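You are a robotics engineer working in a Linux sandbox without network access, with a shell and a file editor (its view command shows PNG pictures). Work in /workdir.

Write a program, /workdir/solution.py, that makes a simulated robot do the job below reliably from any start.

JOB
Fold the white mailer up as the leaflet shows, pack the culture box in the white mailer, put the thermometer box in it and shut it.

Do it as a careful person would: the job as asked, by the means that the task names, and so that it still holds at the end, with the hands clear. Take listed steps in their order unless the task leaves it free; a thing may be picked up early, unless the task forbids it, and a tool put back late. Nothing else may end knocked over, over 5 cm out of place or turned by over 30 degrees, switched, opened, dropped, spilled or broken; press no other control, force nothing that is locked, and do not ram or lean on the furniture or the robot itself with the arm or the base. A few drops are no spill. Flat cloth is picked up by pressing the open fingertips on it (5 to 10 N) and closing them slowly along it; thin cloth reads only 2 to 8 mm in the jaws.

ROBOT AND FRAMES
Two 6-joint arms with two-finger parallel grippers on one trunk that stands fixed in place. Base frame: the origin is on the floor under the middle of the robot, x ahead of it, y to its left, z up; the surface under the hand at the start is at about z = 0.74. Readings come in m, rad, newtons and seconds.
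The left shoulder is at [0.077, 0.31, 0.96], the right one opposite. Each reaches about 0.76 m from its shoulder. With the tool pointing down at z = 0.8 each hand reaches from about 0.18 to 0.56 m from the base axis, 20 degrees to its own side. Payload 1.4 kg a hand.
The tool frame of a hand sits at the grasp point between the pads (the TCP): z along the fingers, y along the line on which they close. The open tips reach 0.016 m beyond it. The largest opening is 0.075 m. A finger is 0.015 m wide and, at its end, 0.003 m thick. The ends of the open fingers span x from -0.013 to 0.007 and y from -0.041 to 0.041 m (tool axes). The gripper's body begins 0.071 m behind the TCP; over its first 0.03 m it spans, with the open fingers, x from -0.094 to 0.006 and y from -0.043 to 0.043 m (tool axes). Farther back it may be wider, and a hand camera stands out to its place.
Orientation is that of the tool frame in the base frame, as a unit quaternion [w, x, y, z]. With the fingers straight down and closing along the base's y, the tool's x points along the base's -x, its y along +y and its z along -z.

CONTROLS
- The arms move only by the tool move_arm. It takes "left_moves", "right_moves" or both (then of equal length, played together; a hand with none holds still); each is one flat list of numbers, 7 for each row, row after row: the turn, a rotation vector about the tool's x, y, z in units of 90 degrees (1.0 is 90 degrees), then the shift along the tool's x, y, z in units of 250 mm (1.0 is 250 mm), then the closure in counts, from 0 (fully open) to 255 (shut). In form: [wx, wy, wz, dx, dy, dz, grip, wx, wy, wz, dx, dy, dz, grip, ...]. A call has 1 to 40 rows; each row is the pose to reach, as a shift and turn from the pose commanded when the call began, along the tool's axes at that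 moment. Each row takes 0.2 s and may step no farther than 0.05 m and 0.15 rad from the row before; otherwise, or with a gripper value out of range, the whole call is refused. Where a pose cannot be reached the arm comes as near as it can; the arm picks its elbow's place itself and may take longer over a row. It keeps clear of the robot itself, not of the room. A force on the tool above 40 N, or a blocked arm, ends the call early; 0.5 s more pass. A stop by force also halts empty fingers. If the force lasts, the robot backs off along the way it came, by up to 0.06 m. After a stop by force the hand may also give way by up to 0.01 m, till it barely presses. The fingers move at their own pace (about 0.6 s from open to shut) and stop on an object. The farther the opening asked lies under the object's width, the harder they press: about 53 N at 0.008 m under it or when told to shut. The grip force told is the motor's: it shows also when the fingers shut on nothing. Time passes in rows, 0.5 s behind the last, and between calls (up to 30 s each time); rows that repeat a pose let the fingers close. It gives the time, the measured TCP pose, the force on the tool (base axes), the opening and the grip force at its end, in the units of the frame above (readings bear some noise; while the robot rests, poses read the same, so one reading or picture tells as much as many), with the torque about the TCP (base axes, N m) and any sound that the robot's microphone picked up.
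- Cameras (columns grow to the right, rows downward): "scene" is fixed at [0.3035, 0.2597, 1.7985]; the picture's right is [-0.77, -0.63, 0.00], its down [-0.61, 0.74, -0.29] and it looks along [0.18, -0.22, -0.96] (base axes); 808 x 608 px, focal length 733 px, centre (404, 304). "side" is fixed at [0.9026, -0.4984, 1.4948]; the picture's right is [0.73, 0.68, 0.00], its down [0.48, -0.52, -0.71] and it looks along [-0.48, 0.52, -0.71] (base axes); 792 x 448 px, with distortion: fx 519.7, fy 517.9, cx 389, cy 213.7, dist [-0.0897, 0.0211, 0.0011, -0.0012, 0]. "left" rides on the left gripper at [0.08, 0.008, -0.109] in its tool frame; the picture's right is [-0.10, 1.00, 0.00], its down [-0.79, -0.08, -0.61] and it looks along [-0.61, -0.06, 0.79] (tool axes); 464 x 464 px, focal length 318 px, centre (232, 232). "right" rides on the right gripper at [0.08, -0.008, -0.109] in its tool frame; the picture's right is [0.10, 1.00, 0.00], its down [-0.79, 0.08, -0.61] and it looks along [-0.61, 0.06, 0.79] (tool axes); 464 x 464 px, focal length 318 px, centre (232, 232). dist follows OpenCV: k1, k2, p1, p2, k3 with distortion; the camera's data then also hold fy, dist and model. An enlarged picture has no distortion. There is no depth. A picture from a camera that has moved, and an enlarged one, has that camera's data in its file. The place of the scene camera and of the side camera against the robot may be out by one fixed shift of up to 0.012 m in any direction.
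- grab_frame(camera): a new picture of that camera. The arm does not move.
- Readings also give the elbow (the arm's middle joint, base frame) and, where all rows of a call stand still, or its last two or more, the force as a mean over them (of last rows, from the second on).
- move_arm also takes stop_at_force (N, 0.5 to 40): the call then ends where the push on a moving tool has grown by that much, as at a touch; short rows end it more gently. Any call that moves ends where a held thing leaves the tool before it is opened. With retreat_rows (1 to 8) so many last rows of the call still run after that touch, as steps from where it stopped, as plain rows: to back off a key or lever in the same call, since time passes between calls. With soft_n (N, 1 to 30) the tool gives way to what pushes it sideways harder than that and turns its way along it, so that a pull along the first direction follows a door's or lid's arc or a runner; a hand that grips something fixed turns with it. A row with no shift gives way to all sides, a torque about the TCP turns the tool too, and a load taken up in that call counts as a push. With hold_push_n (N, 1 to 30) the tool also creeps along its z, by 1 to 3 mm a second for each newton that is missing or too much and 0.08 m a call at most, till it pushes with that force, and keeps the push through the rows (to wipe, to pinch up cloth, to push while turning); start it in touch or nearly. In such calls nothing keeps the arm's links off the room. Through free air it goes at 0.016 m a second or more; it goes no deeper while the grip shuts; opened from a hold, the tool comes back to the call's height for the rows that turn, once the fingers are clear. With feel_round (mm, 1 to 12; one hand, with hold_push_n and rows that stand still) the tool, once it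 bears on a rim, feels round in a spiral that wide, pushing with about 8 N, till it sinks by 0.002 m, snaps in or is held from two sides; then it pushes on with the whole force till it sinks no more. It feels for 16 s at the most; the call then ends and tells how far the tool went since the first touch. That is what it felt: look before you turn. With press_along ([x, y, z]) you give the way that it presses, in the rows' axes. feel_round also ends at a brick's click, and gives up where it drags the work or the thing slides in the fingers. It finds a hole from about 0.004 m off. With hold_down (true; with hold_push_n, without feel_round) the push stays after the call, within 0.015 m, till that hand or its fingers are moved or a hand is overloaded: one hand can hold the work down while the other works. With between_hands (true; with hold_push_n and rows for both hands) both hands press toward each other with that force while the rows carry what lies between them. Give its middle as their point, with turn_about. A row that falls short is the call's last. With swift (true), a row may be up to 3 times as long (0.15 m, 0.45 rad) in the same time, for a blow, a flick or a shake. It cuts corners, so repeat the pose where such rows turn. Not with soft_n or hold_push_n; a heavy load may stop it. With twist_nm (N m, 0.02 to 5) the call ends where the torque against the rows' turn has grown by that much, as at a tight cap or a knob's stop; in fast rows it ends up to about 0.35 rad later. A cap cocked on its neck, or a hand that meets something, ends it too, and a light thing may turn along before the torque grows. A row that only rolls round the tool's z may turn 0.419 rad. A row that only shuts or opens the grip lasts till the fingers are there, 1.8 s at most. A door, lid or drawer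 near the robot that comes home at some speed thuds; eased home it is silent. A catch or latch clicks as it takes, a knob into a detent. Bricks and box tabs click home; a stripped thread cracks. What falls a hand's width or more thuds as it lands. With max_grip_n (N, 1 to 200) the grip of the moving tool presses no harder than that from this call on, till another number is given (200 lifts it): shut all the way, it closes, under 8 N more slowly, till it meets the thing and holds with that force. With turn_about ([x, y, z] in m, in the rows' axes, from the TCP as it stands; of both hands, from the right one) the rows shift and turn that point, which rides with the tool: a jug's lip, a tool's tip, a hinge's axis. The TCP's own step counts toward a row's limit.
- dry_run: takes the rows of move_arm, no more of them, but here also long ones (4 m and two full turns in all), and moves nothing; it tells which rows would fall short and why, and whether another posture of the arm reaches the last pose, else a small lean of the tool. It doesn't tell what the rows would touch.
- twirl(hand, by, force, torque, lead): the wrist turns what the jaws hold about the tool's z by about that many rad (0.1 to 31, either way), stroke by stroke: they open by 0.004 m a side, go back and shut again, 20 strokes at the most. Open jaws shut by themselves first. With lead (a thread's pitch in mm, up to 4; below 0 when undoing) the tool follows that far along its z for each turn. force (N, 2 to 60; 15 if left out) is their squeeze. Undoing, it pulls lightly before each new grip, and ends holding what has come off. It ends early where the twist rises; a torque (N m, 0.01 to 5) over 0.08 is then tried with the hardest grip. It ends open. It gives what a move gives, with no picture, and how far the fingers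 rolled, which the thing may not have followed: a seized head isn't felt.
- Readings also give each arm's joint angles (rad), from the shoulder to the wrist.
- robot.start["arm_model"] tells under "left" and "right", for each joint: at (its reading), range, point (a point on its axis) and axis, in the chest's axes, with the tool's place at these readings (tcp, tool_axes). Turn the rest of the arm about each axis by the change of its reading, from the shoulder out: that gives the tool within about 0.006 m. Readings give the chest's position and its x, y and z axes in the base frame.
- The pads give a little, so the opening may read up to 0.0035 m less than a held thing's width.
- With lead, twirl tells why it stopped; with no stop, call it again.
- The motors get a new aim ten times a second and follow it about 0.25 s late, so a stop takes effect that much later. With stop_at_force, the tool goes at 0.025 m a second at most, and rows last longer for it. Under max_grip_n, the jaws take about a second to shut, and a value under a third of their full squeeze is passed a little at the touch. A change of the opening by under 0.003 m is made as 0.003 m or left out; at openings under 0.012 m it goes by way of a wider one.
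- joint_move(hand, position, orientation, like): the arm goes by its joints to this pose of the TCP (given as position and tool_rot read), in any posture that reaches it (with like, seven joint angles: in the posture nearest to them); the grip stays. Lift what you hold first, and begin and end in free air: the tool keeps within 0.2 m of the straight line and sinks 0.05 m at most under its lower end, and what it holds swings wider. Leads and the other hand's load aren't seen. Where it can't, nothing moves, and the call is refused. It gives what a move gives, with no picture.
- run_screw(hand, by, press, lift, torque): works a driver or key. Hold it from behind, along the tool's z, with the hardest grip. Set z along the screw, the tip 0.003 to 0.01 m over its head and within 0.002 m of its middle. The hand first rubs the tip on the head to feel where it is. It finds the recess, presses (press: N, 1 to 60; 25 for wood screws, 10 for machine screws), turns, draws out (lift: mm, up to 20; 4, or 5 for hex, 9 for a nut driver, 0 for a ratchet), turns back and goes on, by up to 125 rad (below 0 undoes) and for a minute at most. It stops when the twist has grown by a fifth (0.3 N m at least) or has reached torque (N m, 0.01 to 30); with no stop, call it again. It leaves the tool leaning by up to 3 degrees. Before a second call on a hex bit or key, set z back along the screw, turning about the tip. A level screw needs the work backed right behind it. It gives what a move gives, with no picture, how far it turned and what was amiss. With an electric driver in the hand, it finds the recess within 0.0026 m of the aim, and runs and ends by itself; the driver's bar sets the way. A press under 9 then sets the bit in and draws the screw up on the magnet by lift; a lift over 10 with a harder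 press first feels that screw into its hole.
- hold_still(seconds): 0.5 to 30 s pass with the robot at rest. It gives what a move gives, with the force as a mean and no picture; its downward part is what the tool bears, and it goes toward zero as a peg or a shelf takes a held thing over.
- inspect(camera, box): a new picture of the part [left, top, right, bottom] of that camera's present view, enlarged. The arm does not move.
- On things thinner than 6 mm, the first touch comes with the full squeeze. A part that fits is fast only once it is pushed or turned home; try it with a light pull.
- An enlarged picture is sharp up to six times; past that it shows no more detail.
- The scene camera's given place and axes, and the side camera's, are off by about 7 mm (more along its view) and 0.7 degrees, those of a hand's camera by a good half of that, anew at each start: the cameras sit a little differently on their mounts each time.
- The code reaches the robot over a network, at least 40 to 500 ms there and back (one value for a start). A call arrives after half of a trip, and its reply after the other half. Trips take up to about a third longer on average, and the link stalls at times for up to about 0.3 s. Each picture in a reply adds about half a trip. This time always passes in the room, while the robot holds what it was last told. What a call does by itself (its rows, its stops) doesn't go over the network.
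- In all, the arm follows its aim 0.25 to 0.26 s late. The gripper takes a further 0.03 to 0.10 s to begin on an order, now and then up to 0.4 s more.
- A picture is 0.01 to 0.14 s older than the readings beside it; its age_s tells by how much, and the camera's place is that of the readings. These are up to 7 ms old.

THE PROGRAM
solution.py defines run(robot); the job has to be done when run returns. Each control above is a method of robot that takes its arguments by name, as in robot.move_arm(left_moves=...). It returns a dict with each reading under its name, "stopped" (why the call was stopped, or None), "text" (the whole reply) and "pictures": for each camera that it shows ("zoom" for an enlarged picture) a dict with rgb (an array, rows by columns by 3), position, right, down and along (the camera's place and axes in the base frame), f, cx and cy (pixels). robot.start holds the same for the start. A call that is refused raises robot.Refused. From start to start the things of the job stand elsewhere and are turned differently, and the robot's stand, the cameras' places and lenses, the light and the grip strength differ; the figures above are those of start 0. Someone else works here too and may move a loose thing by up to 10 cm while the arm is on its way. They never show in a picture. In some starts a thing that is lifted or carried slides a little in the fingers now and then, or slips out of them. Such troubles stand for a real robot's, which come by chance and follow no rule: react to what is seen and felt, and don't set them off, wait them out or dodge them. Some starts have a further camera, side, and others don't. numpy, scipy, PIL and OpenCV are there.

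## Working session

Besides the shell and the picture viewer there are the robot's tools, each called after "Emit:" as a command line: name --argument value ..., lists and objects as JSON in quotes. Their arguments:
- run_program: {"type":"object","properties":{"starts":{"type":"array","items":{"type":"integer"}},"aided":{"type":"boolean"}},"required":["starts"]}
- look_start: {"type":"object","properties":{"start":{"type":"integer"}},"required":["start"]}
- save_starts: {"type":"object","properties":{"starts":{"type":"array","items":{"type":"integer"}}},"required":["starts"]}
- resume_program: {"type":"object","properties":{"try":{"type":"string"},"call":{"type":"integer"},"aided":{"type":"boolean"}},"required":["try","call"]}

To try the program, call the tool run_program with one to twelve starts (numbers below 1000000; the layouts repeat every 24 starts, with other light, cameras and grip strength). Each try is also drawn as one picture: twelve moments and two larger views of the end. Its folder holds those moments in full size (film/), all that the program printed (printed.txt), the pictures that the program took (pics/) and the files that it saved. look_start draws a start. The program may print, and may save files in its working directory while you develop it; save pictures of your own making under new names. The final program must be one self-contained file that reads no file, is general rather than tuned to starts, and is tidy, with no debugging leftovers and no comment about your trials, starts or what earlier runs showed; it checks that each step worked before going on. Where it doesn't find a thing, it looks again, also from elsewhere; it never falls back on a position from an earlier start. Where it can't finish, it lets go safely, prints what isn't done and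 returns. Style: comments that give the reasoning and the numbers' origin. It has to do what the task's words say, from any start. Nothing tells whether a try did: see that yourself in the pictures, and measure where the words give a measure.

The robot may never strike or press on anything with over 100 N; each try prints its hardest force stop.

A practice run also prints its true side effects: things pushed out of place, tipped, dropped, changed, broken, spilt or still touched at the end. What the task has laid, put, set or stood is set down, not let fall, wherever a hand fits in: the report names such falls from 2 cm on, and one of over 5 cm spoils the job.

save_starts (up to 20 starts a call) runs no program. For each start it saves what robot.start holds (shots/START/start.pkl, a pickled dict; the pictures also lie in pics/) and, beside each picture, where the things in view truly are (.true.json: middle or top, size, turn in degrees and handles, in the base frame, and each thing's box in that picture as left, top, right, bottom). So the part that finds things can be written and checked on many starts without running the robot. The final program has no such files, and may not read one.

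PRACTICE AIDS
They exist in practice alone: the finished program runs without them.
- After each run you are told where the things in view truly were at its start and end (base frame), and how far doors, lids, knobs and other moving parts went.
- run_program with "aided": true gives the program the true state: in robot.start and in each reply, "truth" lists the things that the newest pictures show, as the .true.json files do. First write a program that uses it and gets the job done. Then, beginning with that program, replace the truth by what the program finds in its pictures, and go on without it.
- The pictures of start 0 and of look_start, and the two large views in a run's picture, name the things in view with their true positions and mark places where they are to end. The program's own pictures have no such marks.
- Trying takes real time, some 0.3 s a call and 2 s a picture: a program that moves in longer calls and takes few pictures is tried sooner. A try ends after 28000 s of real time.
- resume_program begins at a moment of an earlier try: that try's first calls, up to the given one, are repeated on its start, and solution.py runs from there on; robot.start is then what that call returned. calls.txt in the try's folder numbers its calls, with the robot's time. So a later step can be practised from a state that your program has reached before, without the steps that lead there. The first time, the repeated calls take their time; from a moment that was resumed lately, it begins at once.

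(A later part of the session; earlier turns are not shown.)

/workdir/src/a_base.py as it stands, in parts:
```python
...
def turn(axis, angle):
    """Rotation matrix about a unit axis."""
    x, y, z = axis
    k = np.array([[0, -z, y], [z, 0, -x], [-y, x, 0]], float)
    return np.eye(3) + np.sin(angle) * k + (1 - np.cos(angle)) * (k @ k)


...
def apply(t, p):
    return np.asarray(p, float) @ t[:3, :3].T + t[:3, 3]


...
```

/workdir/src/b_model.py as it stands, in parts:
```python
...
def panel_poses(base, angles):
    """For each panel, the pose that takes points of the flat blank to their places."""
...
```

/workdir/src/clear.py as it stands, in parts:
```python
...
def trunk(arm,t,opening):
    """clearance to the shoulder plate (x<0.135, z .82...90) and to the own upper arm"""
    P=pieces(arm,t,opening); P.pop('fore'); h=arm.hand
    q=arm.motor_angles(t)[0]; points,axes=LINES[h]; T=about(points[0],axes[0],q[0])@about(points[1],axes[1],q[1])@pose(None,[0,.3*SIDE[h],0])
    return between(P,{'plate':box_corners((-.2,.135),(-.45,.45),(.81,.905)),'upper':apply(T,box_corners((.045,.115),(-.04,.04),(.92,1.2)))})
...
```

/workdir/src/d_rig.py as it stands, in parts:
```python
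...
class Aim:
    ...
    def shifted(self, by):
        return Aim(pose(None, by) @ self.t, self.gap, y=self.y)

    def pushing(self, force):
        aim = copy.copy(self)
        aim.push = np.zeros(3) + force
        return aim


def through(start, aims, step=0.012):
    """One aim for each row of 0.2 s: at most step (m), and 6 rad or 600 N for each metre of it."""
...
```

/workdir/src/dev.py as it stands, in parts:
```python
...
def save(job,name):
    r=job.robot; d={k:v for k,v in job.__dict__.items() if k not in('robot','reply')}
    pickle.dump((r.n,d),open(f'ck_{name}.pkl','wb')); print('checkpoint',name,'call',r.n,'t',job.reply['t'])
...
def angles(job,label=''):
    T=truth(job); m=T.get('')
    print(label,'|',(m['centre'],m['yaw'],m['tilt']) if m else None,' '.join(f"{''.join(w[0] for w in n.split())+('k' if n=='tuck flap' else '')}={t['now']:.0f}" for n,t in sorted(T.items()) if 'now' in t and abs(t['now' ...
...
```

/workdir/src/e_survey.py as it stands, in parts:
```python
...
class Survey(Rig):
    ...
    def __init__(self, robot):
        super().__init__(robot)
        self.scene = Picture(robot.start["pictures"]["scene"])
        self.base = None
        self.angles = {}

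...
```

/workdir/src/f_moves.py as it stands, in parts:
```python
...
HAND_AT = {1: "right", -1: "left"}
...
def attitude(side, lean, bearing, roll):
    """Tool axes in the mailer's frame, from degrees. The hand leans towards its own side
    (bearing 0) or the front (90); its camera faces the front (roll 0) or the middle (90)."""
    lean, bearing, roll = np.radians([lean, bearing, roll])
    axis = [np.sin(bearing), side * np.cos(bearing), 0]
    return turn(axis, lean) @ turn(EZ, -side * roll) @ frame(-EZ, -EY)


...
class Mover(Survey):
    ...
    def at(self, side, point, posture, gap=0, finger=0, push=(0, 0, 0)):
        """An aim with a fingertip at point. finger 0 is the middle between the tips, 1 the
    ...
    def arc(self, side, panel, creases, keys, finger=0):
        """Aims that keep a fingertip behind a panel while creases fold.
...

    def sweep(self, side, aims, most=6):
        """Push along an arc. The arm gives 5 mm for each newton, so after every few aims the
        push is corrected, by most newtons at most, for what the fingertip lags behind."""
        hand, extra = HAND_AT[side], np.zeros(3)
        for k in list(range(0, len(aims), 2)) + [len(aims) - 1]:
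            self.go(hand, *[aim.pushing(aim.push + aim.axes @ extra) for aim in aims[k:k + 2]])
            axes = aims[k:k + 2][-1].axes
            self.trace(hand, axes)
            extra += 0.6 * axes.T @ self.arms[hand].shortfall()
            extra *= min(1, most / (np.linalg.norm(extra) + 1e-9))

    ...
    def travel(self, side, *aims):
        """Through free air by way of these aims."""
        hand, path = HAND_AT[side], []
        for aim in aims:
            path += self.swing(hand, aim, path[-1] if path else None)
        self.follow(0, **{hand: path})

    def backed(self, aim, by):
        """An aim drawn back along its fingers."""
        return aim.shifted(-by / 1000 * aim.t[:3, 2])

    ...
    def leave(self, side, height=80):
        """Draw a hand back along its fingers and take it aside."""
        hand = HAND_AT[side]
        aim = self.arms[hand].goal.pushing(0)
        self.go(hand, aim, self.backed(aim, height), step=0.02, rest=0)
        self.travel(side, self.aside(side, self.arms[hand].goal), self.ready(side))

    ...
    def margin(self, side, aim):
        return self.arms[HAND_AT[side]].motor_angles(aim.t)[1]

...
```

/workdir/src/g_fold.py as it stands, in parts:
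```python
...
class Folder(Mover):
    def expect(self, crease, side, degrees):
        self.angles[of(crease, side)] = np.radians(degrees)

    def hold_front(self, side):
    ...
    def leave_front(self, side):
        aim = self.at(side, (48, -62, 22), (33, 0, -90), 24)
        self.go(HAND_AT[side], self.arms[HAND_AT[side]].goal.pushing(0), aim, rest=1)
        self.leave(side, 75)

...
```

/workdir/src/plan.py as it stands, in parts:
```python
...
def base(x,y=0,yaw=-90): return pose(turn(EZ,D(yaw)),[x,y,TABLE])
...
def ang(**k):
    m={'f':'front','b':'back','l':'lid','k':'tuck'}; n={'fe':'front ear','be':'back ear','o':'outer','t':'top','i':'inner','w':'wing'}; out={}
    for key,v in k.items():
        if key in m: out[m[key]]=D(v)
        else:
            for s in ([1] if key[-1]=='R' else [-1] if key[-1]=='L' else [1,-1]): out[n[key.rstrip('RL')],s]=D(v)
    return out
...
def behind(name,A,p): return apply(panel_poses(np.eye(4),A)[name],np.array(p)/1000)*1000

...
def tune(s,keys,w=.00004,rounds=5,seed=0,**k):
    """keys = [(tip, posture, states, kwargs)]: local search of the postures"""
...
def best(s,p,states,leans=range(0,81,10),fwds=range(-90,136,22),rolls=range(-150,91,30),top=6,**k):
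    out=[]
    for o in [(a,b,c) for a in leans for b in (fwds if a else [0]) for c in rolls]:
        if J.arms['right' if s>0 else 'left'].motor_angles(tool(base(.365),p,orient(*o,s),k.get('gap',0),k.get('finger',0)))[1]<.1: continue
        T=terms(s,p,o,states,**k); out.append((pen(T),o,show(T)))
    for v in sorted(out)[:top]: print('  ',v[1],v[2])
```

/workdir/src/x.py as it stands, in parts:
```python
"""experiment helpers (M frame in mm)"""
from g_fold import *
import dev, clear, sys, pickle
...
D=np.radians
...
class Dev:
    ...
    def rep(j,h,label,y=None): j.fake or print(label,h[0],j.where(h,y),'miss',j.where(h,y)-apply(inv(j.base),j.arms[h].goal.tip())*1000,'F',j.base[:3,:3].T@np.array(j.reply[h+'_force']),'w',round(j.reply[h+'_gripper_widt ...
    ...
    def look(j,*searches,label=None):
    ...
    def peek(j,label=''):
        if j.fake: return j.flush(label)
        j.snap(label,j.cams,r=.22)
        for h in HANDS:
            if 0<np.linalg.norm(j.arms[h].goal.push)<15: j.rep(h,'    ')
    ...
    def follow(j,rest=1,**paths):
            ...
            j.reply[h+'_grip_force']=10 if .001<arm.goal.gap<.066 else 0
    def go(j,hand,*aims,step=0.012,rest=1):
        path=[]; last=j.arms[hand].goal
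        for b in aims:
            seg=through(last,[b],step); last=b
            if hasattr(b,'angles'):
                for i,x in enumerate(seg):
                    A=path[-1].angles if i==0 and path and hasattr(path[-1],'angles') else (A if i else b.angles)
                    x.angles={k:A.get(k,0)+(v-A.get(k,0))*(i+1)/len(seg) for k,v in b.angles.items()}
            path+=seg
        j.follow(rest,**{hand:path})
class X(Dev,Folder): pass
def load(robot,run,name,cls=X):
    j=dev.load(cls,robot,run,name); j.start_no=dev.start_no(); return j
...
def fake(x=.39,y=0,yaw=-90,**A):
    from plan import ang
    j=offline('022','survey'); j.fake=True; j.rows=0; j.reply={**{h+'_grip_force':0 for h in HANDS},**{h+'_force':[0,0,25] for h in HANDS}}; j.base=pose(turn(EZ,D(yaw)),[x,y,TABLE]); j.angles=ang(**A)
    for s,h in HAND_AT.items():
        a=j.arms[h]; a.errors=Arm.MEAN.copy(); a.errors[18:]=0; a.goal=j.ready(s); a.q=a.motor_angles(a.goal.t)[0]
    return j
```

View /workdir/v/a.png

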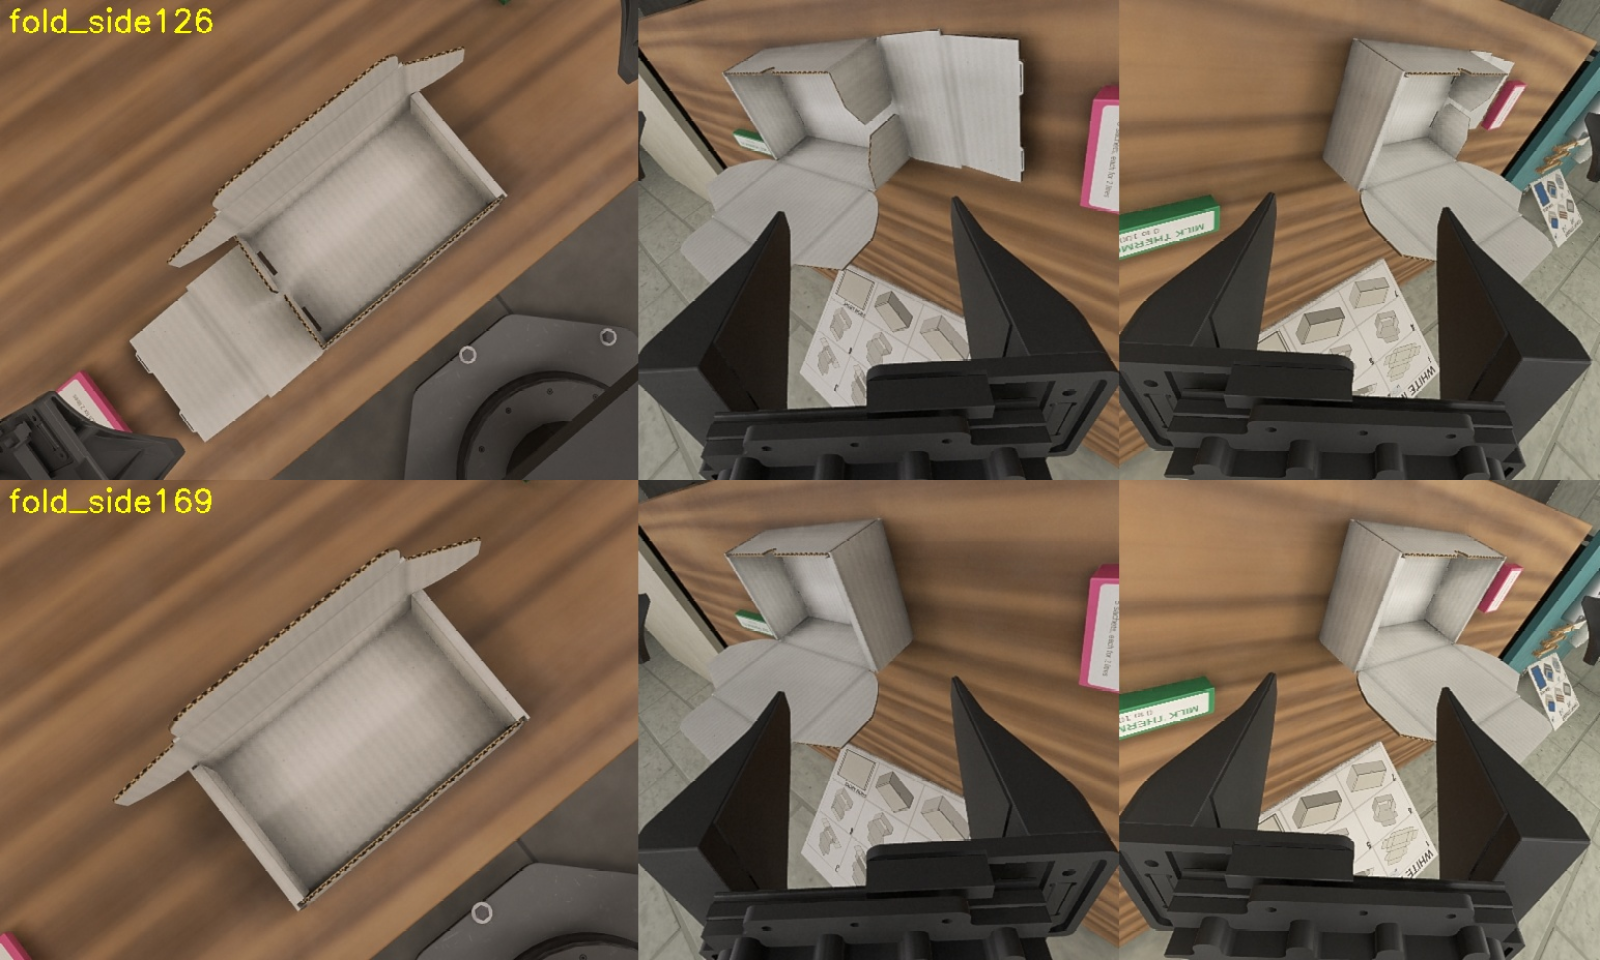

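View /workdir/runs/048_start12/film.png

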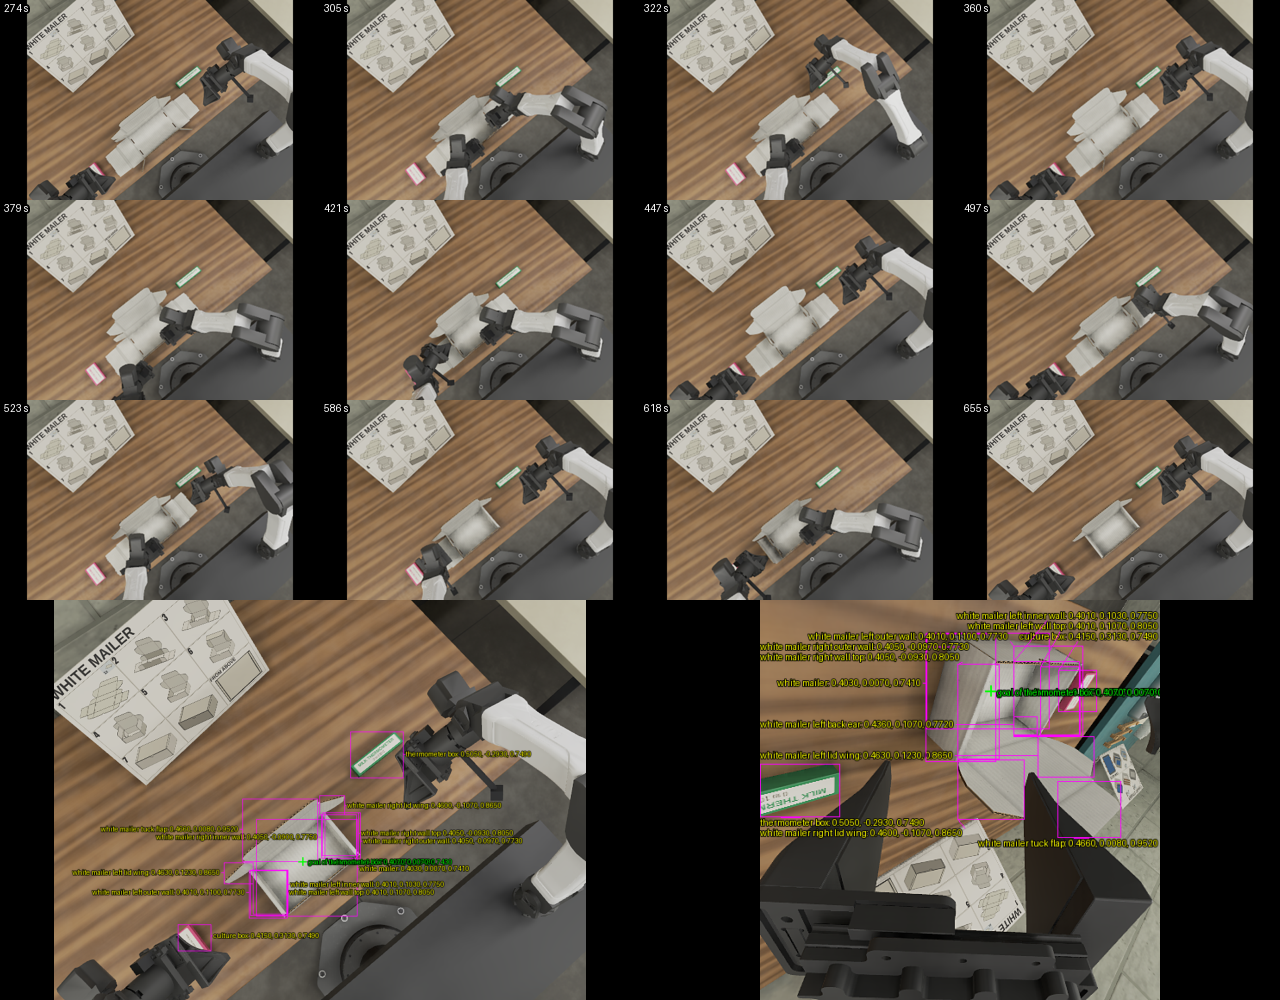

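```bash
cd /workdir
cat > /tmp/p9.py <<'E'
import sys; sys.path.insert(0,'/workdir/src')
from plan import *
T=dict(f=90,b=90,fe=90,be=90,o=90,t=80,i=99)
j=fake(.39,**T)
for roll in (90,-90):
  for lam in (20,35,50,60,70,80):
    out=[]
    for x in (.345,.40):
        j.base=base(x); ms=[]
        for th in (0,30,60,90,110,125):
            A=ang(**T,k=th); p=behind('tuck',A,(50,268,1.5)); r=turn(EX,D(th))@attitude(1,lam,0,roll)
            ms.append(j.margin(1,j.at(1,p,r)))
        out.append(' '.join(f'{m:5.2f}' for m in ms))
    print(roll,lam,' | '.join(out))
E
python /tmp/p9.py
```

```text
90 20  0.07  0.04  0.17 -0.39 -1.04 -1.24 |  0.12  0.11  0.23 -0.21 -0.81 -1.03
90 35  0.12  0.13  0.26 -0.37 -0.92 -1.14 |  0.17  0.18  0.29 -0.17 -0.69 -0.92
90 50  0.14  0.18  0.30 -0.26 -0.73 -0.96 |  0.18  0.22  0.33 -0.08 -0.52 -0.75
90 60  0.10  0.17  0.31 -0.16 -0.57 -0.80 |  0.15  0.21  0.33  0.01 -0.38 -0.61
90 70 -0.00  0.11  0.29 -0.07 -0.40 -0.61 |  0.05  0.16  0.31  0.10 -0.23 -0.44
90 80 -0.32 -0.06  0.21  0.03 -0.19 -0.35 | -0.25 -0.01  0.24  0.19 -0.04 -0.20
-90 20  0.34  1.05  0.58 -0.21 -0.90 -1.12 |  0.15  1.02  0.71 -0.10 -0.73 -0.95
-90 35  0.57  0.93  0.42 -0.33 -0.93 -1.12 |  0.43  0.97  0.58 -0.19 -0.74 -0.94
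-90 50  0.74  0.78  0.33 -0.39 -0.92 -1.08 |  0.67  0.93  0.51 -0.21 -0.70 -0.89
-90 60  0.57  0.71  0.32 -0.37 -0.84 -1.01 |  0.55  0.71  0.52 -0.18 -0.62 -0.81
-90 70  0.40  0.54  0.34 -0.31 -0.72 -0.89 |  0.38  0.50  0.55 -0.13 -0.50 -0.68
-90 80  0.24  0.34  0.37 -0.23 -0.53 -0.68 |  0.22  0.30  0.37 -0.05 -0.34 -0.49
```

```bash
cd /workdir; ls shots/3 shots/3/pics; python - <<'E'
import json,glob
for n in range(24):
    T={}
    for f in glob.glob(f'shots/{n}/pics/*.true.json'):
        d=json.load(open(f)); d=d['things'] if isinstance(d,dict) and 'things' in d else d
        for t in d: T[t['name']]=t
    if n==0: print([k for k in T if 'mailer ' not in k], T['culture box'], T['thermometer box'])
    g=lambda k:(f"{T[k]['centre'][0]:.3f} {T[k]['centre'][1]:6.3f} {T[k]['yaw']:5.0f}" if k in T else ' '*18)
    print(n,'|',g('white mailer'),'|',g('culture box'),'|',g('thermometer box'),'|',[k for k in T if 'mailer' not in k and 'box' not in k])
E
```

```text
shots/3:
pics
start.pkl

shots/3/pics:
000_left.json
000_left.png
000_left.true.json
000_right.json
000_right.png
000_right.true.json
000_scene.json
000_scene.png
000_scene.true.json
000_side.json
000_side.png
000_side.true.json
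['white mailer', 'culture box', 'thermometer box'] {'name': 'culture box', 'centre': [0.578, 0.298, 0.749], 'size': [0.085, 0.052, 0.018], 'yaw': -119.0, 'tilt': 0, 'foot_top_z': [0.74, 0.758], 'box': [164, 269, 189, 301]} {'name': 'thermometer box', 'centre': [0.333, -0.321, 0.749], 'size': [0.14, 0.032, 0.018], 'yaw': -74.0, 'tilt': 0, 'foot_top_z': [0.74, 0.758]}
0 | 0.520 -0.041    46 | 0.578  0.298  -119 | 0.333 -0.321   -74 | []
1 | 0.446 -0.029   -31 | 0.356  0.289    33 | 0.341 -0.294    53 | []
2 | 0.422 -0.026   -84 | 0.644  0.247    75 | 0.605 -0.367   160 | []
3 | 0.418 -0.100  -102 | 0.399  0.222    12 | 0.340 -0.474   -83 | []
4 | 0.393 -0.146  -117 | 0.284  0.206    45 | 0.409 -0.464    26 | []
5 | 0.424  0.100  -130 | 0.320  0.356  -179 | 0.404 -0.441    17 | []
6 | 0.450  0.104   -47 | 0.427  0.431   -54 | 0.384 -0.251   118 | []
7 | 0.457  0.112     6 | 0.291  0.469    -3 | 0.390 -0.296  -170 | []
8 | 0.484  0.027   145 | 0.398  0.344   -60 | 0.531 -0.305   -96 | []
9 | 0.457 -0.094   -22 | 0.388  0.249    65 | 0.485 -0.437   103 | []
10 | 0.404 -0.147   -95 | 0.392  0.214     6 | 0.400 -0.547   -72 | []
11 | 0.462 -0.045   -16 | 0.305  0.386   -20 | 0.490 -0.423   136 | []
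12 | 0.395  0.006   -90 | 0.415  0.313     2 | 0.505 -0.293   -89 | []
13 | 0.392 -0.091   -45 | 0.327  0.203    10 | 0.325 -0.383  -179 | []
14 | 0.415 -0.099  -139 | 0.291  0.153  -157 | 0.477 -0.568   152 | []
15 | 0.428  0.004   -62 | 0.466  0.323    52 | 0.461 -0.337   126 | []
16 | 0.358 -0.136  -107 | 0.339  0.163  -121 | 0.456 -0.439   -12 | []
17 | 0.552 -0.121   118 | 0.500  0.248   128 | 0.487 -0.435   -77 | []
18 | 0.406 -0.139  -142 | 0.399  0.202   -17 | 0.358 -0.547    55 | []
19 | 0.446 -0.119   -65 | 0.323  0.180    35 | 0.462 -0.491    -5 | []
20 | 0.481  0.062     1 | 0.312  0.394    41 | 0.354 -0.412   160 | []
21 | 0.403  0.062   -66 | 0.306  0.362    92 | 0.288 -0.207   -53 | []
22 | 0.394 -0.002  -117 | 0.400  0.350   159 | 0.444 -0.373   -31 | []
23 | 0.371 -0.031  -113 | 0.494  0.303   -91 | 0.483 -0.301   144 | []
```

```bash
cd /workdir; cat > /tmp/p9.py <<'E'
import sys; sys.path.insert(0,'/workdir/src')
from plan import *
T=dict(f=90,b=90,fe=90,be=90,o=90,t=80,i=99,wR=18)
j=fake(.39,**T)
print('holder reach')
for roll in (90,-90):
  for lam in (35,50,60,70,80):
    out=[]
    for x in (.345,.40):
        j.base=base(x); a=j.at(-1,(62,61.5,140),(lam,0,roll)); out+=[j.margin(-1,a),j.margin(-1,j.backed(a,100))]
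    print(roll,lam,np.round(out,2).tolist())
H=[((-62,61.5,140),(60,0,90),3,0)]
H=[((-62,61.5,140),(60,0,90),.003,0)]
keys=[]
for th,o in ((-8,(50,0,0)),(20,(50,10,0)),(55,(50,20,0)),(90,(45,35,0)),(115,(40,50,0)),(135,(40,60,0))):
    A=ang(**T,k=th); keys.append((behind('tuck',A,(10,288,-5)),o,[ang(**T,k=max(th,0))],{}))
tune(1,keys,others=H,skip=('tuck',))
print('wing')
T['k']=72; T.pop('wR')
H=[((-48,-61.5,22),(33,0,-90),.003,0)]
for roll in (90,-90):
  for lam in (40,50,60,70,80):
    out=[]
    for x in (.345,.40):
        j.base=base(x)
        for ph,gap in ((0,75),(90,75),(170,10)):
            A=ang(**T,wR=ph); a=j.at(1,behind(('wing',1),A,(128,165,-2)),(lam,0,roll),gap,-1 if roll>0 else 1); out+=[j.margin(1,a)]
    print(roll,lam,np.round(out,2).tolist(),1000*apply(inv(j.base),a.t[:3,3]))
E
python /tmp/p9.py
```

```text
holder reach
90 35 [0.16, 0.35, 0.2, 0.37]
90 50 [0.18, 0.52, 0.22, 0.51]
90 60 [0.16, 0.49, 0.21, 0.49]
90 70 [0.08, 0.33, 0.13, 0.32]
90 80 [-0.21, 0.18, -0.14, 0.17]
-90 35 [0.82, 0.43, 0.68, 0.31]
-90 50 [0.73, 0.56, 0.71, 0.45]
-90 60 [0.55, 0.49, 0.54, 0.49]
-90 70 [0.38, 0.31, 0.36, 0.31]
-90 80 [0.22, -0.01, 0.2, 0.05]
   [ 10.  74. 227.] (51, -6, -6) 
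   [ 10.  53. 228.] (50, -12, -13) tuck=2
   [ 10.  29. 215.] (47, 2, -7) 
   [ 10.  18. 191.] (42, 12, -3) 
   [ 10.  19. 171.] (38, 23, 0) 
   [ 10.  26. 158.] (36, 35, 3) 
wing
90 40 [0.42, 0.29, 0.15, 0.43, 0.32, 0.2] [ 67.8  57.1 117.3]
90 50 [0.47, 0.33, 0.16, 0.47, 0.35, 0.2] [ 69.8  57.1 115.3]
90 60 [0.48, 0.35, 0.14, 0.48, 0.37, 0.18] [ 71.4  57.1 113. ]
90 70 [0.31, 0.31, 0.04, 0.31, 0.31, 0.1] [ 72.6  57.1 110.5]
90 80 [0.14, 0.14, -0.26, 0.14, 0.14, -0.19] [ 73.3  57.1 107.8]
-90 40 [0.78, 0.88, 0.91, 0.64, 0.81, 0.88] [ 67.8  57.1 117.3]
-90 50 [0.67, 0.7, 0.74, 0.67, 0.69, 0.72] [ 69.8  57.1 115.3]
-90 60 [0.49, 0.52, 0.56, 0.49, 0.51, 0.54] [ 71.4  57.1 113. ]
-90 70 [0.31, 0.33, 0.39, 0.31, 0.33, 0.37] [ 72.6  57.1 110.5]
-90 80 [0.13, 0.16, 0.23, 0.13, 0.15, 0.21] [ 73.3  57.1 107.8]
```

```bash
cd /workdir; cat > src/h_lid.py <<'E'
from g_fold import *


class Closer(Folder):
    def pinch_wing(self, side):
        """Fold a wing flat against the lid, and keep it there."""
        hand, posture = HAND_AT[side], (66, 0, -90)
        rest = np.degrees(self.angles["wing", side])
        keys = [(rest - 22, (130, 168, -3), posture, 75, 0), (rest, (129, 168, -3), posture, 75, 1.5),
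                (60, (127, 168, -2), posture, 75, 3.5), (100, (126, 168, -1), posture, 60, 4),
                (125, (124, 168, 0), posture, 34, 2), (150, (122, 168, 0), posture, 21, 0)]
        aims = self.arc(side, "wing", ["wing"], [keys[0]] + [key for key in keys[1:] if key[0] >= rest], -1)
        self.travel(side, self.backed(aims[0], 50))
        self.go(hand, aims[0])
        self.sweep(side, aims, 2)
        self.rep(hand, self.ang(*self.watch))
        self.go(hand, self.at(side, (63, 58, 108), posture), rest=3)
        self.rep(hand, self.ang(*self.watch))
        self.expect("wing", side, 172)

    def leave_wing(self, side):
        posture = (66, 0, -90)
        keys = [(172, (122, 168, 0), posture, 9, 0), (125, (124, 168, 0), posture, 40, 0), (95, (126, 168, -2), posture, 56, 0),
                (70, (126, 168, -12), posture, 62, 0)]
        self.go(HAND_AT[side], *self.arc(side, "wing", ["wing"], keys, -1), step=0.016, rest=0)
        self.expect("wing", side, 90)
        self.leave(side, 40)

    def fold_tuck(self):
        rest = np.degrees(self.angles["tuck"])
        place = (10, 288, -5)
        keys = [(rest - 12, place, (51, -6, -6), 0, 0), (20, place, (50, -6, -10), 0, 3), (55, place, (47, 2, -7), 0, 4.5),
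                (90, place, (42, 12, -3), 0, 4.8), (115, place, (38, 23, 0), 0, 5), (130, place, (36, 32, 3), 0, 5)]
        aims = self.arc(1, "tuck", ["tuck"], keys)
        self.travel(1, self.backed(aims[0], 60).shifted(0.02 * EZ))
        self.go("right", aims[0])
        self.sweep(1, aims, 2, "left")
        self.rep("right", self.ang(*self.watch))
        self.peek("tuck over")
        back = [keys[-1], keys[-3][:4] + (1.5,), keys[-4][:4] + (0,)]
        self.go("right", *self.arc(1, "tuck", ["tuck"], back), step=0.016, rest=0)
        self.go("left", self.arms["left"].goal.pushing(0), rest=0)
        self.expect("tuck", 1, 70)
        self.leave(1, 40)

    def fold_lid_flaps(self):
        self.hold_front(-1)
        self.pinch_wing(1)
        self.leave_wing(1)
        self.leave_front(-1)
        self.look((("wing", 1), 0, 120))
        self.hold_front(1)
        self.pinch_wing(-1)
        self.leave_front(1)
        self.fold_tuck()
        self.leave_wing(-1)
        self.look(("tuck", 0, 110), (("wing", -1), 0, 120))
E
python - <<'E'
import re
s=open('/workdir/src/f_moves.py').read()
s=s.replace('''    def sweep(self, side, aims, most=6):
        """Push along an arc. The arm gives 5 mm for each newton, so after every few aims the
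        push is corrected, by most newtons at most, for what the fingertip lags behind."""
        hand, extra = HAND_AT[side], np.zeros(3)
        for k in list(range(0, len(aims), 2)) + [len(aims) - 1]:
            self.go(hand, *[aim.pushing(aim.push + aim.axes @ extra) for aim in aims[k:k + 2]])
''','''    def sweep(self, side, aims, most=6, backer=None):
        """Push along an arc. The arm gives 5 mm for each newton, so after every few aims the
        push is corrected, by most newtons at most, for what the fingertip lags behind.
        A backer is a hand that holds the work and has to push back as hard."""
        hand, extra = HAND_AT[side], np.zeros(3)
        for k in list(range(0, len(aims), 2)) + [len(aims) - 1]:
            paths = {hand: through(self.arms[hand].goal, [aim.pushing(aim.push + aim.axes @ extra) for aim in aims[k:k + 2]])}
            if backer:
                paths[backer] = [self.arms[backer].goal.pushing(-aim.push * [1, 1, 0]) for aim in paths[hand]]
            self.follow(**paths)
''')
open('/workdir/src/f_moves.py','w').write(s)
s=open('/workdir/src/x.py').read()
s=s.replace('from g_fold import *','from h_lid import *').replace('class X(Dev,Folder)','class X(Dev,Closer)')
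i=s.index('    def go(j,hand'); k=s.index('class X(')
s=s[:i]+'''_through=through
def through_dev(start,aims,step=0.012):
    path=[]; last=start
    for b in aims:
        seg=_through(last,[b],step); A=getattr(last,'angles',None) or getattr(b,'angles',None); last=b
        if hasattr(b,'angles'):
            for i,x in enumerate(seg): x.angles={k:A.get(k,0)+(v-A.get(k,0))*(i+1)/len(seg) for k,v in b.angles.items()}
        path+=seg
    return path
for m_ in ('d_rig','f_moves','g_fold','h_lid'): sys.modules[m_].through=through_dev
'''+s[k:]
open('/workdir/src/x.py','w').write(s)
E
cat > /tmp/p10.py <<'E'
import sys; sys.path.insert(0,'/workdir/src')
from x import *
T=dict(f=90,b=90,fe=90,be=90,o=90,t=80,i=99,wR=18)
for x in (.345,.40):
    print('x',x)
    j=fake(x,**T); j.fold_lid_flaps()
E
python /tmp/p10.py
```

```text
x 0.345
-- fold_lid_flaps51 r:lid=-7(f-1 pinch_wing17 ); r:tuck=-0(f-1 leave_wing25 ); r:wing+=-8(f-1 pinch_wing17 )Traceback (most recent call last):
  File "/tmp/p10.py", line 6, in <module>
    j=fake(x,**T); j.fold_lid_flaps()
                   ~~~~~~~~~~~~~~~~^^
  File "/workdir/src/h_lid.py", line 53, in fold_lid_flaps
    self.pinch_wing(-1)
    ~~~~~~~~~~~~~~~^^^^
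  File "/workdir/src/h_lid.py", line 8, in pinch_wing
    rest = np.degrees(self.angles["wing", side])
                      ~~~~~~~~~~~^^^^^^^^^^^^^^
KeyError: ('wing', -1)
```

```bash
cd /workdir; sed -i 's/if key\[0\] >= rest\], -1)/if key[0] >= rest], 1)/; s/\["wing"\], keys, -1)/["wing"], keys, 1)/' src/h_lid.py; sed -i 's/j.angles=ang(\*\*A)$/j.angles={**dict.fromkeys(CREASES,0.),**ang(**A)}/' src/x.py; sed -i 's/        self.angles = {}/        self.angles = dict.fromkeys(CREASES, 0.0)/' src/e_survey.py; python /tmp/p10.py
```

```text
x 0.345
-- fold_lid_flaps51 r:wing+=-7(rail pinch_wing17 ); r:lid=-4(f-1 pinch_wing17 ); r:tuck=-0(f-1 pinch_wing17 )
-- tuck over l:wing-=-9(rail pinch_wing17 ); l:lid=-4(f+1 pinch_wing17 ); l:tuck=-4(f-1 fold_tuck37 tuck130)
-- fold_lid_flaps57 l:lid=-4(f+1 fold_tuck41 tuck130); l:tuck=-4(f-1 fold_tuck41 tuck130); l:wing-=-4(f+1 fold_tuck41 tuck130)
x 0.4
-- fold_lid_flaps51 r:wing+=-7(rail pinch_wing17 ); r:lid=-4(f-1 pinch_wing17 ); r:tuck=-0(f-1 pinch_wing17 )
!! reach -0.15 ('right', 15) of 16 call fold_tuck35
!! reach -0.12 ('right', 0) of 7 call fold_tuck36
-- tuck over l:wing-=-9(rail pinch_wing17 ); l:lid=-4(f+1 pinch_wing17 ); l:tuck=-4(f-1 fold_tuck37 tuck130)
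-- fold_lid_flaps57 l:lid=-4(f+1 fold_tuck41 tuck130); l:tuck=-4(f-1 fold_tuck41 tuck130); l:wing-=-4(f+1 fold_tuck41 tuck130)
```

```bash
cd /workdir; python - <<'E'
s=open('/workdir/src/h_lid.py').read()
s=s.replace('''        self.go(hand, self.at(side, (63, 58, 108), posture), rest=3)
        self.rep(hand, self.ang(*self.watch))
        self.expect("wing", side, 172)
''','''        self.expect("wing", side, 172)
        self.go(hand, self.at(side, (66, 58, 104), posture), rest=3)
        self.rep(hand, self.ang(*self.watch))
''').replace('(66, 0, -90)','(70, 0, -90)').replace(', 168, ',', 164, ').replace('(122, 164, 0)','(120, 164, 0)').replace('(124, 164, 0)','(123, 164, 0)')
s=s.replace('(51, -6, -6)','(54, 6, -6)').replace('(50, -6, -10)','(52, 0, -10)').replace('self.backed(aims[0], 60).shifted(0.02 * EZ)','self.backed(aims[0], 45)')
open('/workdir/src/h_lid.py','w').write(s)
E
python /tmp/p10.py
```

```text
x 0.345
-- fold_lid_flaps51 r:lid=-4(f-1 pinch_wing18 ); r:wing+=-4(f-1 pinch_wing18 )
-- tuck over l:wing-=-4(f-1 pinch_wing15 ); l:lid=-4(f+1 pinch_wing18 ); r:tuck=-5(f-1 fold_tuck36 tuck-12); l:tuck=3(f-1 fold_tuck37 tuck130)
-- fold_lid_flaps57 l:lid=-4(f+1 fold_tuck41 tuck130); l:tuck=3(f-1 fold_tuck41 tuck130); l:wing-=-4(f+1 fold_tuck41 tuck130)
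x 0.4
-- fold_lid_flaps51 r:lid=-4(f-1 pinch_wing18 ); r:wing+=-4(f-1 pinch_wing18 )
-- tuck over l:wing-=-4(f-1 pinch_wing15 ); l:lid=-4(f+1 pinch_wing18 ); r:tuck=-5(f-1 fold_tuck36 tuck-12); l:tuck=3(f-1 fold_tuck37 tuck130)
-- fold_lid_flaps57 l:lid=-4(f+1 fold_tuck41 tuck130); l:tuck=3(f-1 fold_tuck41 tuck130); l:wing-=-4(f+1 fold_tuck41 tuck130)
```

```bash
cd /workdir; sed -i 's/place = (10, 288, -5)/place = (10, 288, -7)/' src/h_lid.py; cat > solution.py <<'E'
import sys; sys.path.insert(0,'/workdir/src')
from x import *
def run(robot):
    j=load(robot,'048','sides'); j.cams=('side',); j.verbose=True
    j.watch=('right lid wing','left lid wing','lid','tuck flap')
    j.fold_lid_flaps(); dev.save(j,'flaps')
E
```

```text
(no output)
```

Emit:
resume_program --try "runs/048_start12" --call 364 --aided true

```text
start 12: the program ran to its end; ended at 782 s after 78 calls; force stops 0; side effects: none; picture: runs/049_start12/film.png
truly, at the start (base frame, m): white mailer middle [0.395, 0.006, 0.741], turned -90.0 degrees; culture box middle [0.415, 0.313, 0.749], turned 2.0 degrees; white mailer inside top [0.399, 0.006, 0.743], turned -90.0 degrees; thermometer box middle [0.505, -0.293, 0.749], turned -89.0 degrees; white mailer right front ear middle [0.304, -0.122, 0.741], turned to -0.0 degrees (shut 90.0, open 0.0); white mailer left inner wall middle [0.395, 0.21, 0.741], turned to 0.0 degrees (shut 90.0, open 0.0); white mailer left wall top middle [0.395, 0.175, 0.741], turned to 0.0 degrees (shut 90.0, open 0.0); white mailer left outer wall middle [0.395, 0.141, 0.741], turned to 0.0 degrees (shut 90.0, open 0.0); white mailer right outer wall middle [0.396, -0.129, 0.741], turned to 0.0 degrees (shut 90.0, open 0.0); white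 mailer left front ear middle [0.303, 0.133, 0.741], turned to -0.0 degrees (shut 90.0, open 0.0); white mailer right wall top middle [0.396, -0.164, 0.741], turned to 0.0 degrees (shut 90.0, open 0.0); white mailer front wall middle [0.303, 0.005, 0.741], turned to 0.0 degrees (shut 90.0, open 0.0); white mailer right inner wall middle [0.396, -0.199, 0.741], turned to 0.0 degrees (shut 90.0, open 0.0); white mailer left back ear middle [0.487, 0.133, 0.741], turned to 0.0 degrees (shut 90.0, open 0.0); white mailer right back ear middle [0.487, -0.121, 0.741], turned to 0.0 degrees (shut 90.0, open 0.0); white mailer back wall middle [0.488, 0.006, 0.741], turned to -0.0 degrees (shut 90.0, open 0.0)
truly, at the end (base frame, m): white mailer middle [0.418, -0.006, 0.741], turned -88.0 degrees; culture box middle [0.415, 0.313, 0.749], turned 2.0 degrees; white mailer inside top [0.422, -0.006, 0.743], turned -88.0 degrees; thermometer box middle [0.505, -0.293, 0.749], turned -89.0 degrees; white mailer right lid wing middle [0.457, -0.096, 0.865], turned to 93.0 degrees (shut 90.0, open 0.0); white mailer right wall top middle [0.421, -0.106, 0.805], turned to 80.8 degrees (shut 90.0, open 0.0); white mailer right front ear middle [0.388, -0.107, 0.771], turned to 89.6 degrees (shut 90.0, open 0.0); white mailer right outer wall middle [0.421, -0.11, 0.773], turned to 89.6 degrees (shut 90.0, open 0.0); white mailer left lid wing middle [0.452, 0.081, 0.865], turned to 103.6 degrees (shut 90.0, open 0.0); white mailer left wall top middle [0.415, 0.094, 0.805], turned to 79.9 degrees (shut 90.0, open 0.0); white mailer right inner wall middle [0.421, -0.102, 0.775], turned to 98.5 degrees (shut 90.0, open 0.0); white mailer right back ear middle [0.455, -0.105,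 0.771], turned to 89.6 degrees (shut 90.0, open 0.0); white mailer left outer wall middle [0.415, 0.097, 0.773], turned to 89.6 degrees (shut 90.0, open 0.0); white mailer left inner wall middle [0.415, 0.09, 0.775], turned to 99.3 degrees (shut 90.0, open 0.0); white mailer tuck flap middle [0.451, -0.005, 0.935], turned to 66.9 degrees (shut 90.0, open 0.0); white mailer lid middle [0.478, -0.004, 0.864], turned to 0.7 degrees (shut 90.0, open 0.0)
truly, parts that move: white mailer right front ear turns from 90 (shut) to 0 (open) degrees: -0 at the start, -40.4 to 165 on the way, 89.6 at the end; white mailer left inner wall turns from 90 (shut) to 0 (open) degrees: 0 at the start, 0 to 110.6 on the way, 99.3 at the end; white mailer left wall top turns from 90 (shut) to 0 (open) degrees: 0 at the start, -1.3 to 92.6 on the way, 79.9 at the end; white mailer left outer wall turns from 90 (shut) to 0 (open) degrees: 0 at the start, 0 to 90.4 on the way, 89.6 at the end; white mailer right outer wall turns from 90 (shut) to 0 (open) degrees: 0 at the start, -0.1 to 90.4 on the way, 89.6 at the end; white mailer left front ear turns from 90 (shut) to 0 (open) degrees: -0 at the start, -40.4 to 164.7 on the way, 89.6 at the end; white mailer right wall top turns from 90 (shut) to 0 (open) degrees: 0 at the start, -0.4 to 90.7 on the way, 80.8 at the end; white mailer front wall turns from 90 (shut) to 0 (open) degrees: 0 at the start, 0 to 92 on the way, 90.4 at the end
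h [-0.3  0.7  0.4] miss [ 1.7 -1.9 -2.7] F [-0.4 -1.9  3.6]
    rlw=? llw=145.1 l=-1.7 tf=? @0.407,0.008,-89 push [-0.7  0.6  0.2] miss [ 4.  -1.2 -0.1] F [-0.4 -0.3  4. ]
    rlw=? llw=145.3 l=-1.6 tf=? @0.407,0.008,-89 push [-1.4  0.5  0.6] miss [ 1.7 -1.1 -0.1] F [-0.3 -0.9  3.2]
rlw=? llw=145.3 l=-1.6 tf=? @0.407,0.008,-89 l [-70.4  45.7 103.2] miss [-1.5  0.7 -1.1] F [-1.9 -2.6  1. ] w 20.7 0.9
rlw=? llw=172.0 l=-0.3 tf=? @0.407,0.008,-89 l [-70.5  60.8 102.6] miss [-4.5  2.8 -1.4] F [-4.2 -3.7  3.5] w 5.5 52.0
    rlw=93.1 llw=172.0 l=0.1 tf=2.4 @0.413,0.001,-85 push [-0.  -0.   0.8] miss [ 2.2 -1.8 -2.8] F [-0.1  1.4 -2.7]
    rlw=93.1 llw=172.0 l=1.5 tf=7.0 @0.416,0.001,-86 push [-0.2  0.1  2.5] miss [ 2.7 -1.5 -5. ] F [-0.4 -0.5 -0.9]
    rlw=93.1 llw=172.0 l=3.1 tf=11.3 @0.414,-0.001,-88 push [-0.4  0.2  4.1] miss [-0.6 -8.9 -2.2] F [0.2 2.3 8. ]
    rlw=93.1 llw=172.0 l=4.2 tf=14.1 @0.415,0.0,-89 push [0.5 1.5 5.1] miss [  2.3 -10.2  -6. ] F [-0.8  3.9  7.2]
    rlw=93.1 llw=172.0 l=4.7 tf=22.0 @0.415,0.0,-89 push [0.5 1.6 5.6] miss [  2.3 -11.9  -8.9] F [0.  3.5 9.4]
    rlw=93.1 llw=172.0 l=5.0 tf=48.3 @0.415,0.0,-89 push [0.5 1.6 5.7] miss [  2.7 -10.4  -2.3] F [0.7 4.7 7.7]
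    rlw=93.1 llw=172.0 l=5.0 tf=68.5 @0.415,0.0,-89 push [0.4 1.8 5.5] miss [  2.8 -10.2   1.5] F [0.2 5.9 6.3]
    rlw=93.1 llw=172.0 l=4.3 tf=90.5 @0.415,0.0,-89 push [0.4 2.  5. ] miss [ 3.1 -4.   6. ] F [1.  5.3 4.2]
    rlw=93.1 llw=172.0 l=3.4 tf=100.1 @0.414,-0.001,-88 push [0.4 1.9 4.4] miss [ 3.8 -1.8  3.8] F [-0.3  4.7  3.9]
    rlw=93.1 llw=172.0 l=2.4 tf=111.0 @0.414,-0.002,-88 push [0.1 1.8 4.2] miss [ 4.  -4.9  0.8] F [-0.   4.1  3.6]
    rlw=93.1 llw=172.0 l=2.1 tf=122.3 @0.414,-0.002,-88 push [-0.5  1.9  4.6] miss [ 3.8 -4.1  2.8] F [0.4 4.1 2.7]
    rlw=93.1 llw=172.0 l=2.0 tf=123.9 @0.414,-0.002,-88 push [-0.8  1.8  4.5] miss [ 3.4 -4.9  3.7] F [0.3 4.5 1.5]
rlw=93.1 llw=172.0 l=2.0 tf=123.9 @0.414,-0.002,-88 r [ 13.4  28.7 163.4] miss [3.4 6.1 0.1] F [-0.3  2.6  4. ] w 0.0 36.3
tuck over | ([0.414, -0.002, 0.742], -88.0, 0) bw=91 fw=90 lbe=90 lfe=90 liw=99 llw=172 low=90 lwt=80 l=2 rlw=93 rwt=81 tfk=124
     l [-62.3  63.1 102.5] miss [ 3.7  5.1 -1.5] F [ 0.4 -0.2  0.9] w 5.1 52.1
     r [ 13.4  28.7 163.4] miss [3.4 6.1 0.1] F [-0.3  2.6  4. ] w 0.0 36.3
fold_lid_flaps57 | 0.86 moved 14,12,0.6 front=90 back=91 tuck=67 oR=89 tR=66(81!) iR=96 feR=94(90!) beR=89 wR=93 oL=89 tL=65(80!) iL=96(99!) feL=80(90!) beL=91 wL=104
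checkpoint flaps call 442 t 781.3
```

```bash
cd /workdir; cat > /tmp/p11.py <<'E'
import sys; sys.path.insert(0,'/workdir/src')
from plan import *
T=dict(f=90,b=90,fe=90,be=90,o=90,t=80,i=99,w=95)
j=fake(.39,**T)
K=[(-3,67,100,None),(25,67,100,None),(42,67,100,None),(45,67,100,35),(47,90,94,34),(50,112,88,33),(68,112,88,33)]
for psi,th,l,s in K:
    A=ang(**T,l=psi,k=th); a=behind('lid',A,(25,124.5+l,0)); b=behind('tuck',A,(25,244.1+s,0)) if s else a+[0,-78,0]
    d=b-a; tilt=np.arctan2(-d[2],-d[1]); out=[]
    for lam in (15,25,35,45):
        r=turn(EX,tilt)@attitude(1,lam,0,-90); ms=[]
        for x in (.345,.41):
            j.base=base(x); aim=j.at(1,a,r,np.linalg.norm(d)/1.044,-1); ms.append(j.margin(1,aim))
        j.base=base(.345); aim=j.at(1,a,r,np.linalg.norm(d)/1.044,-1)
        out.append(f'{ms[0]:.2f} {ms[1]:.2f} tr{clear.trunk(j.arms["right"],aim.t,aim.gap)[0]*1000:.0f}')
    print(psi,th,np.round(a[1:]),np.round(b[1:]),round(np.degrees(tilt)),round(np.linalg.norm(d)),' | '.join(out))
S=[ang(**T,l=p,k=k) for p,k in ((0,67),(20,67),(42,67),(55,112),(72,105),(90,90))]
H=[((25,20,160),(30,0,-90),.075,-1),((25,-10,135),(30,0,-90),.075,-1),((25,-20,100),(42,50,-90),.036,-1)]
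best(-1,(-101,-35,67),S,leans=range(10,51,10),others=H,skip=(('top',-1),('outer',-1),('inner',-1),('front ear',-1)),top=10)
E
python /tmp/p11.py
```

```text
-3 67 [ 68. 164.] [-10. 164.] 0 78 0.48 0.30 tr60 | 0.65 0.49 tr60 | 0.82 0.67 tr60 | 0.87 0.84 tr60
25 67 [ 21. 156.] [-57. 156.] 0 78 0.59 0.47 tr60 | 0.76 0.65 tr60 | 0.94 0.82 tr60 | 0.90 0.86 tr60
42 67 [ -4. 140.] [-82. 140.] 0 78 0.68 0.58 tr60 | 0.86 0.75 tr60 | 0.97 0.93 tr60 | 0.82 0.87 tr60
45 67 [ -8. 136.] [-56. 137.] -1 48 0.66 0.54 tr60 | 0.83 0.72 tr60 | 1.01 0.89 tr60 | 0.88 0.86 tr60
47 90 [ -6. 130.] [-50. 122.] 10 45 0.89 0.81 tr60 | 1.00 0.99 tr60 | 0.85 1.08 tr60 | 0.71 0.96 tr60
50 112 [ -5. 122.] [-42. 110.] 18 39 1.03 1.02 tr60 | 0.87 1.07 tr60 | 0.73 0.94 tr60 | 0.60 0.83 tr60
68 112 [-20.  99.] [-51.  76.] 36 39 0.72 0.86 tr48 | 0.56 0.71 tr48 | 0.42 0.59 tr48 | 0.31 0.50 tr41
   (30, -2, 30) outer-=2 lid=11 wing-=11
   (40, -2, 0) outer-=1 lid=12 top-=4
   (40, -2, 90) outer-=2 wing-=11 lid=12
   (50, -2, 90) outer-=1 top-=4 wing-=12
   (40, -2, 30) outer-=1 wing-=11 lid=12 top-=4
   (50, -2, 0) outer-=1 top-=4
   (40, -2, 60) outer-=1 wing-=11 lid=12 top-=4
   (50, -24, 90) outer-=2 lid=11 wing-=11 top-=4
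   (50, -2, -30) outer-=1 top-=4
   (50, -2, 30) outer-=1 top-=4
```

```bash
cd /workdir; cat >> src/h_lid.py <<'E'

    def over_corner(self, lid, tuck, along, down, push=0, lift=0):
        """The right hand's rear fingertip on the lid, along mm from its hinge, and the front
        one on the tuck, down mm from its crease; without down, the fingers are open and level."""
        angles = {**self.angles, "lid": np.radians(lid), "tuck": np.radians(tuck)}
        poses = panel_poses(np.eye(4), angles)
        rear = 1000 * apply(poses["lid"], np.array([20, 124.5 + along, -lift]) / 1000)
        span = 1000 * apply(poses["tuck"], np.array([20, 244.1 + down, 0]) / 1000) - rear if down else -78.3 * EY
        posture = turn(EX, np.arctan2(-span[2], -span[1])) @ attitude(1, 27, 0, -90)
        aim = self.at(1, rear, posture, np.linalg.norm(span) / 1.044, -1, push * poses["lid"][:3, 2])
        aim.angles, aim.axes = angles, self.base[:3, :3] @ poses["lid"][:3, :3]
        return aim

    def shut_lid(self):
        brace = self.at(-1, (102, -32, 67), (26, 0, 30))
        self.travel(-1, self.backed(brace, 50))
        self.go("left", self.backed(brace, 8), rest=3)
        self.go("left", brace, brace.pushing(self.base[:3, :3] @ (2.5, 0, -16)), step=0.008)
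        self.rep("left", "brace")
        rest = np.degrees(self.angles["tuck"])
        start = self.over_corner(0, rest, 104, 0, lift=12)
        self.travel(1, self.backed(start, 70))
        self.go("right", start)
        self.sweep(1, [self.over_corner(lid, rest, 102, 0, min(2.2, 0.12 * lid)) for lid in range(0, 46, 7)], 1.5)
        self.grip_limit = 12
        self.sweep(1, [self.over_corner(*key, 1.5) for key in [
            (45, rest, 100, 35), (46, 80, 97, 34), (47, 92, 94, 34), (48, 103, 91, 33), (50, 113, 88, 33), (56, 113, 88, 33),
            (62, 113, 88, 33), (68, 112, 88, 33)]], 2)
        self.peek("tuck in")
        self.grip_limit = 200
        self.sweep(1, [self.over_corner(*key) for key in [(70, 90, 90, 22, 2.5), (72, 90, 94, 0, 2.5), (78, 90, 98, 0, 3), (84, 90, 100, 0, 3),
                                                          (90, 90, 102, 0, 4)]], 3)
        for force in (8, 15, 25):
            self.go("right", self.over_corner(90, 90, 102, 0, force))
            self.rep("right", self.ang(*self.watch))
        self.go("right", self.over_corner(90, 90, 102, 0), self.over_corner(90, 90, 102, 0, lift=25), step=0.006)
        self.rep("right", self.ang(*self.watch))
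        self.expect("lid", 1, 90)
        self.expect("tuck", 1, 90)
        self.leave(1, 40)
        self.leave(-1, 40)
        self.look(("lid", 30, 92))
E
cat > /tmp/p10.py <<'E'
import sys; sys.path.insert(0,'/workdir/src')
from x import *
T=dict(f=90,b=90,fe=90,be=90,o=90,t=80,i=99,w=95,k=67)
for x in (.345,.42):
    print('x',x)
    j=fake(x,**T); j.shut_lid()
E
python /tmp/p10.py
cat > solution.py <<'E'
import sys; sys.path.insert(0,'/workdir/src')
from x import *
def run(robot):
    j=load(robot,'049','flaps'); j.cams=('side',); j.verbose=True
    j.watch=('right lid wing','left lid wing','lid','tuck flap')
    j.shut_lid(); dev.save(j,'shut')
E
```

```text
x 0.345
-- tuck in 
-- shut_lid99 
x 0.42
-- tuck in 
-- shut_lid99 
```

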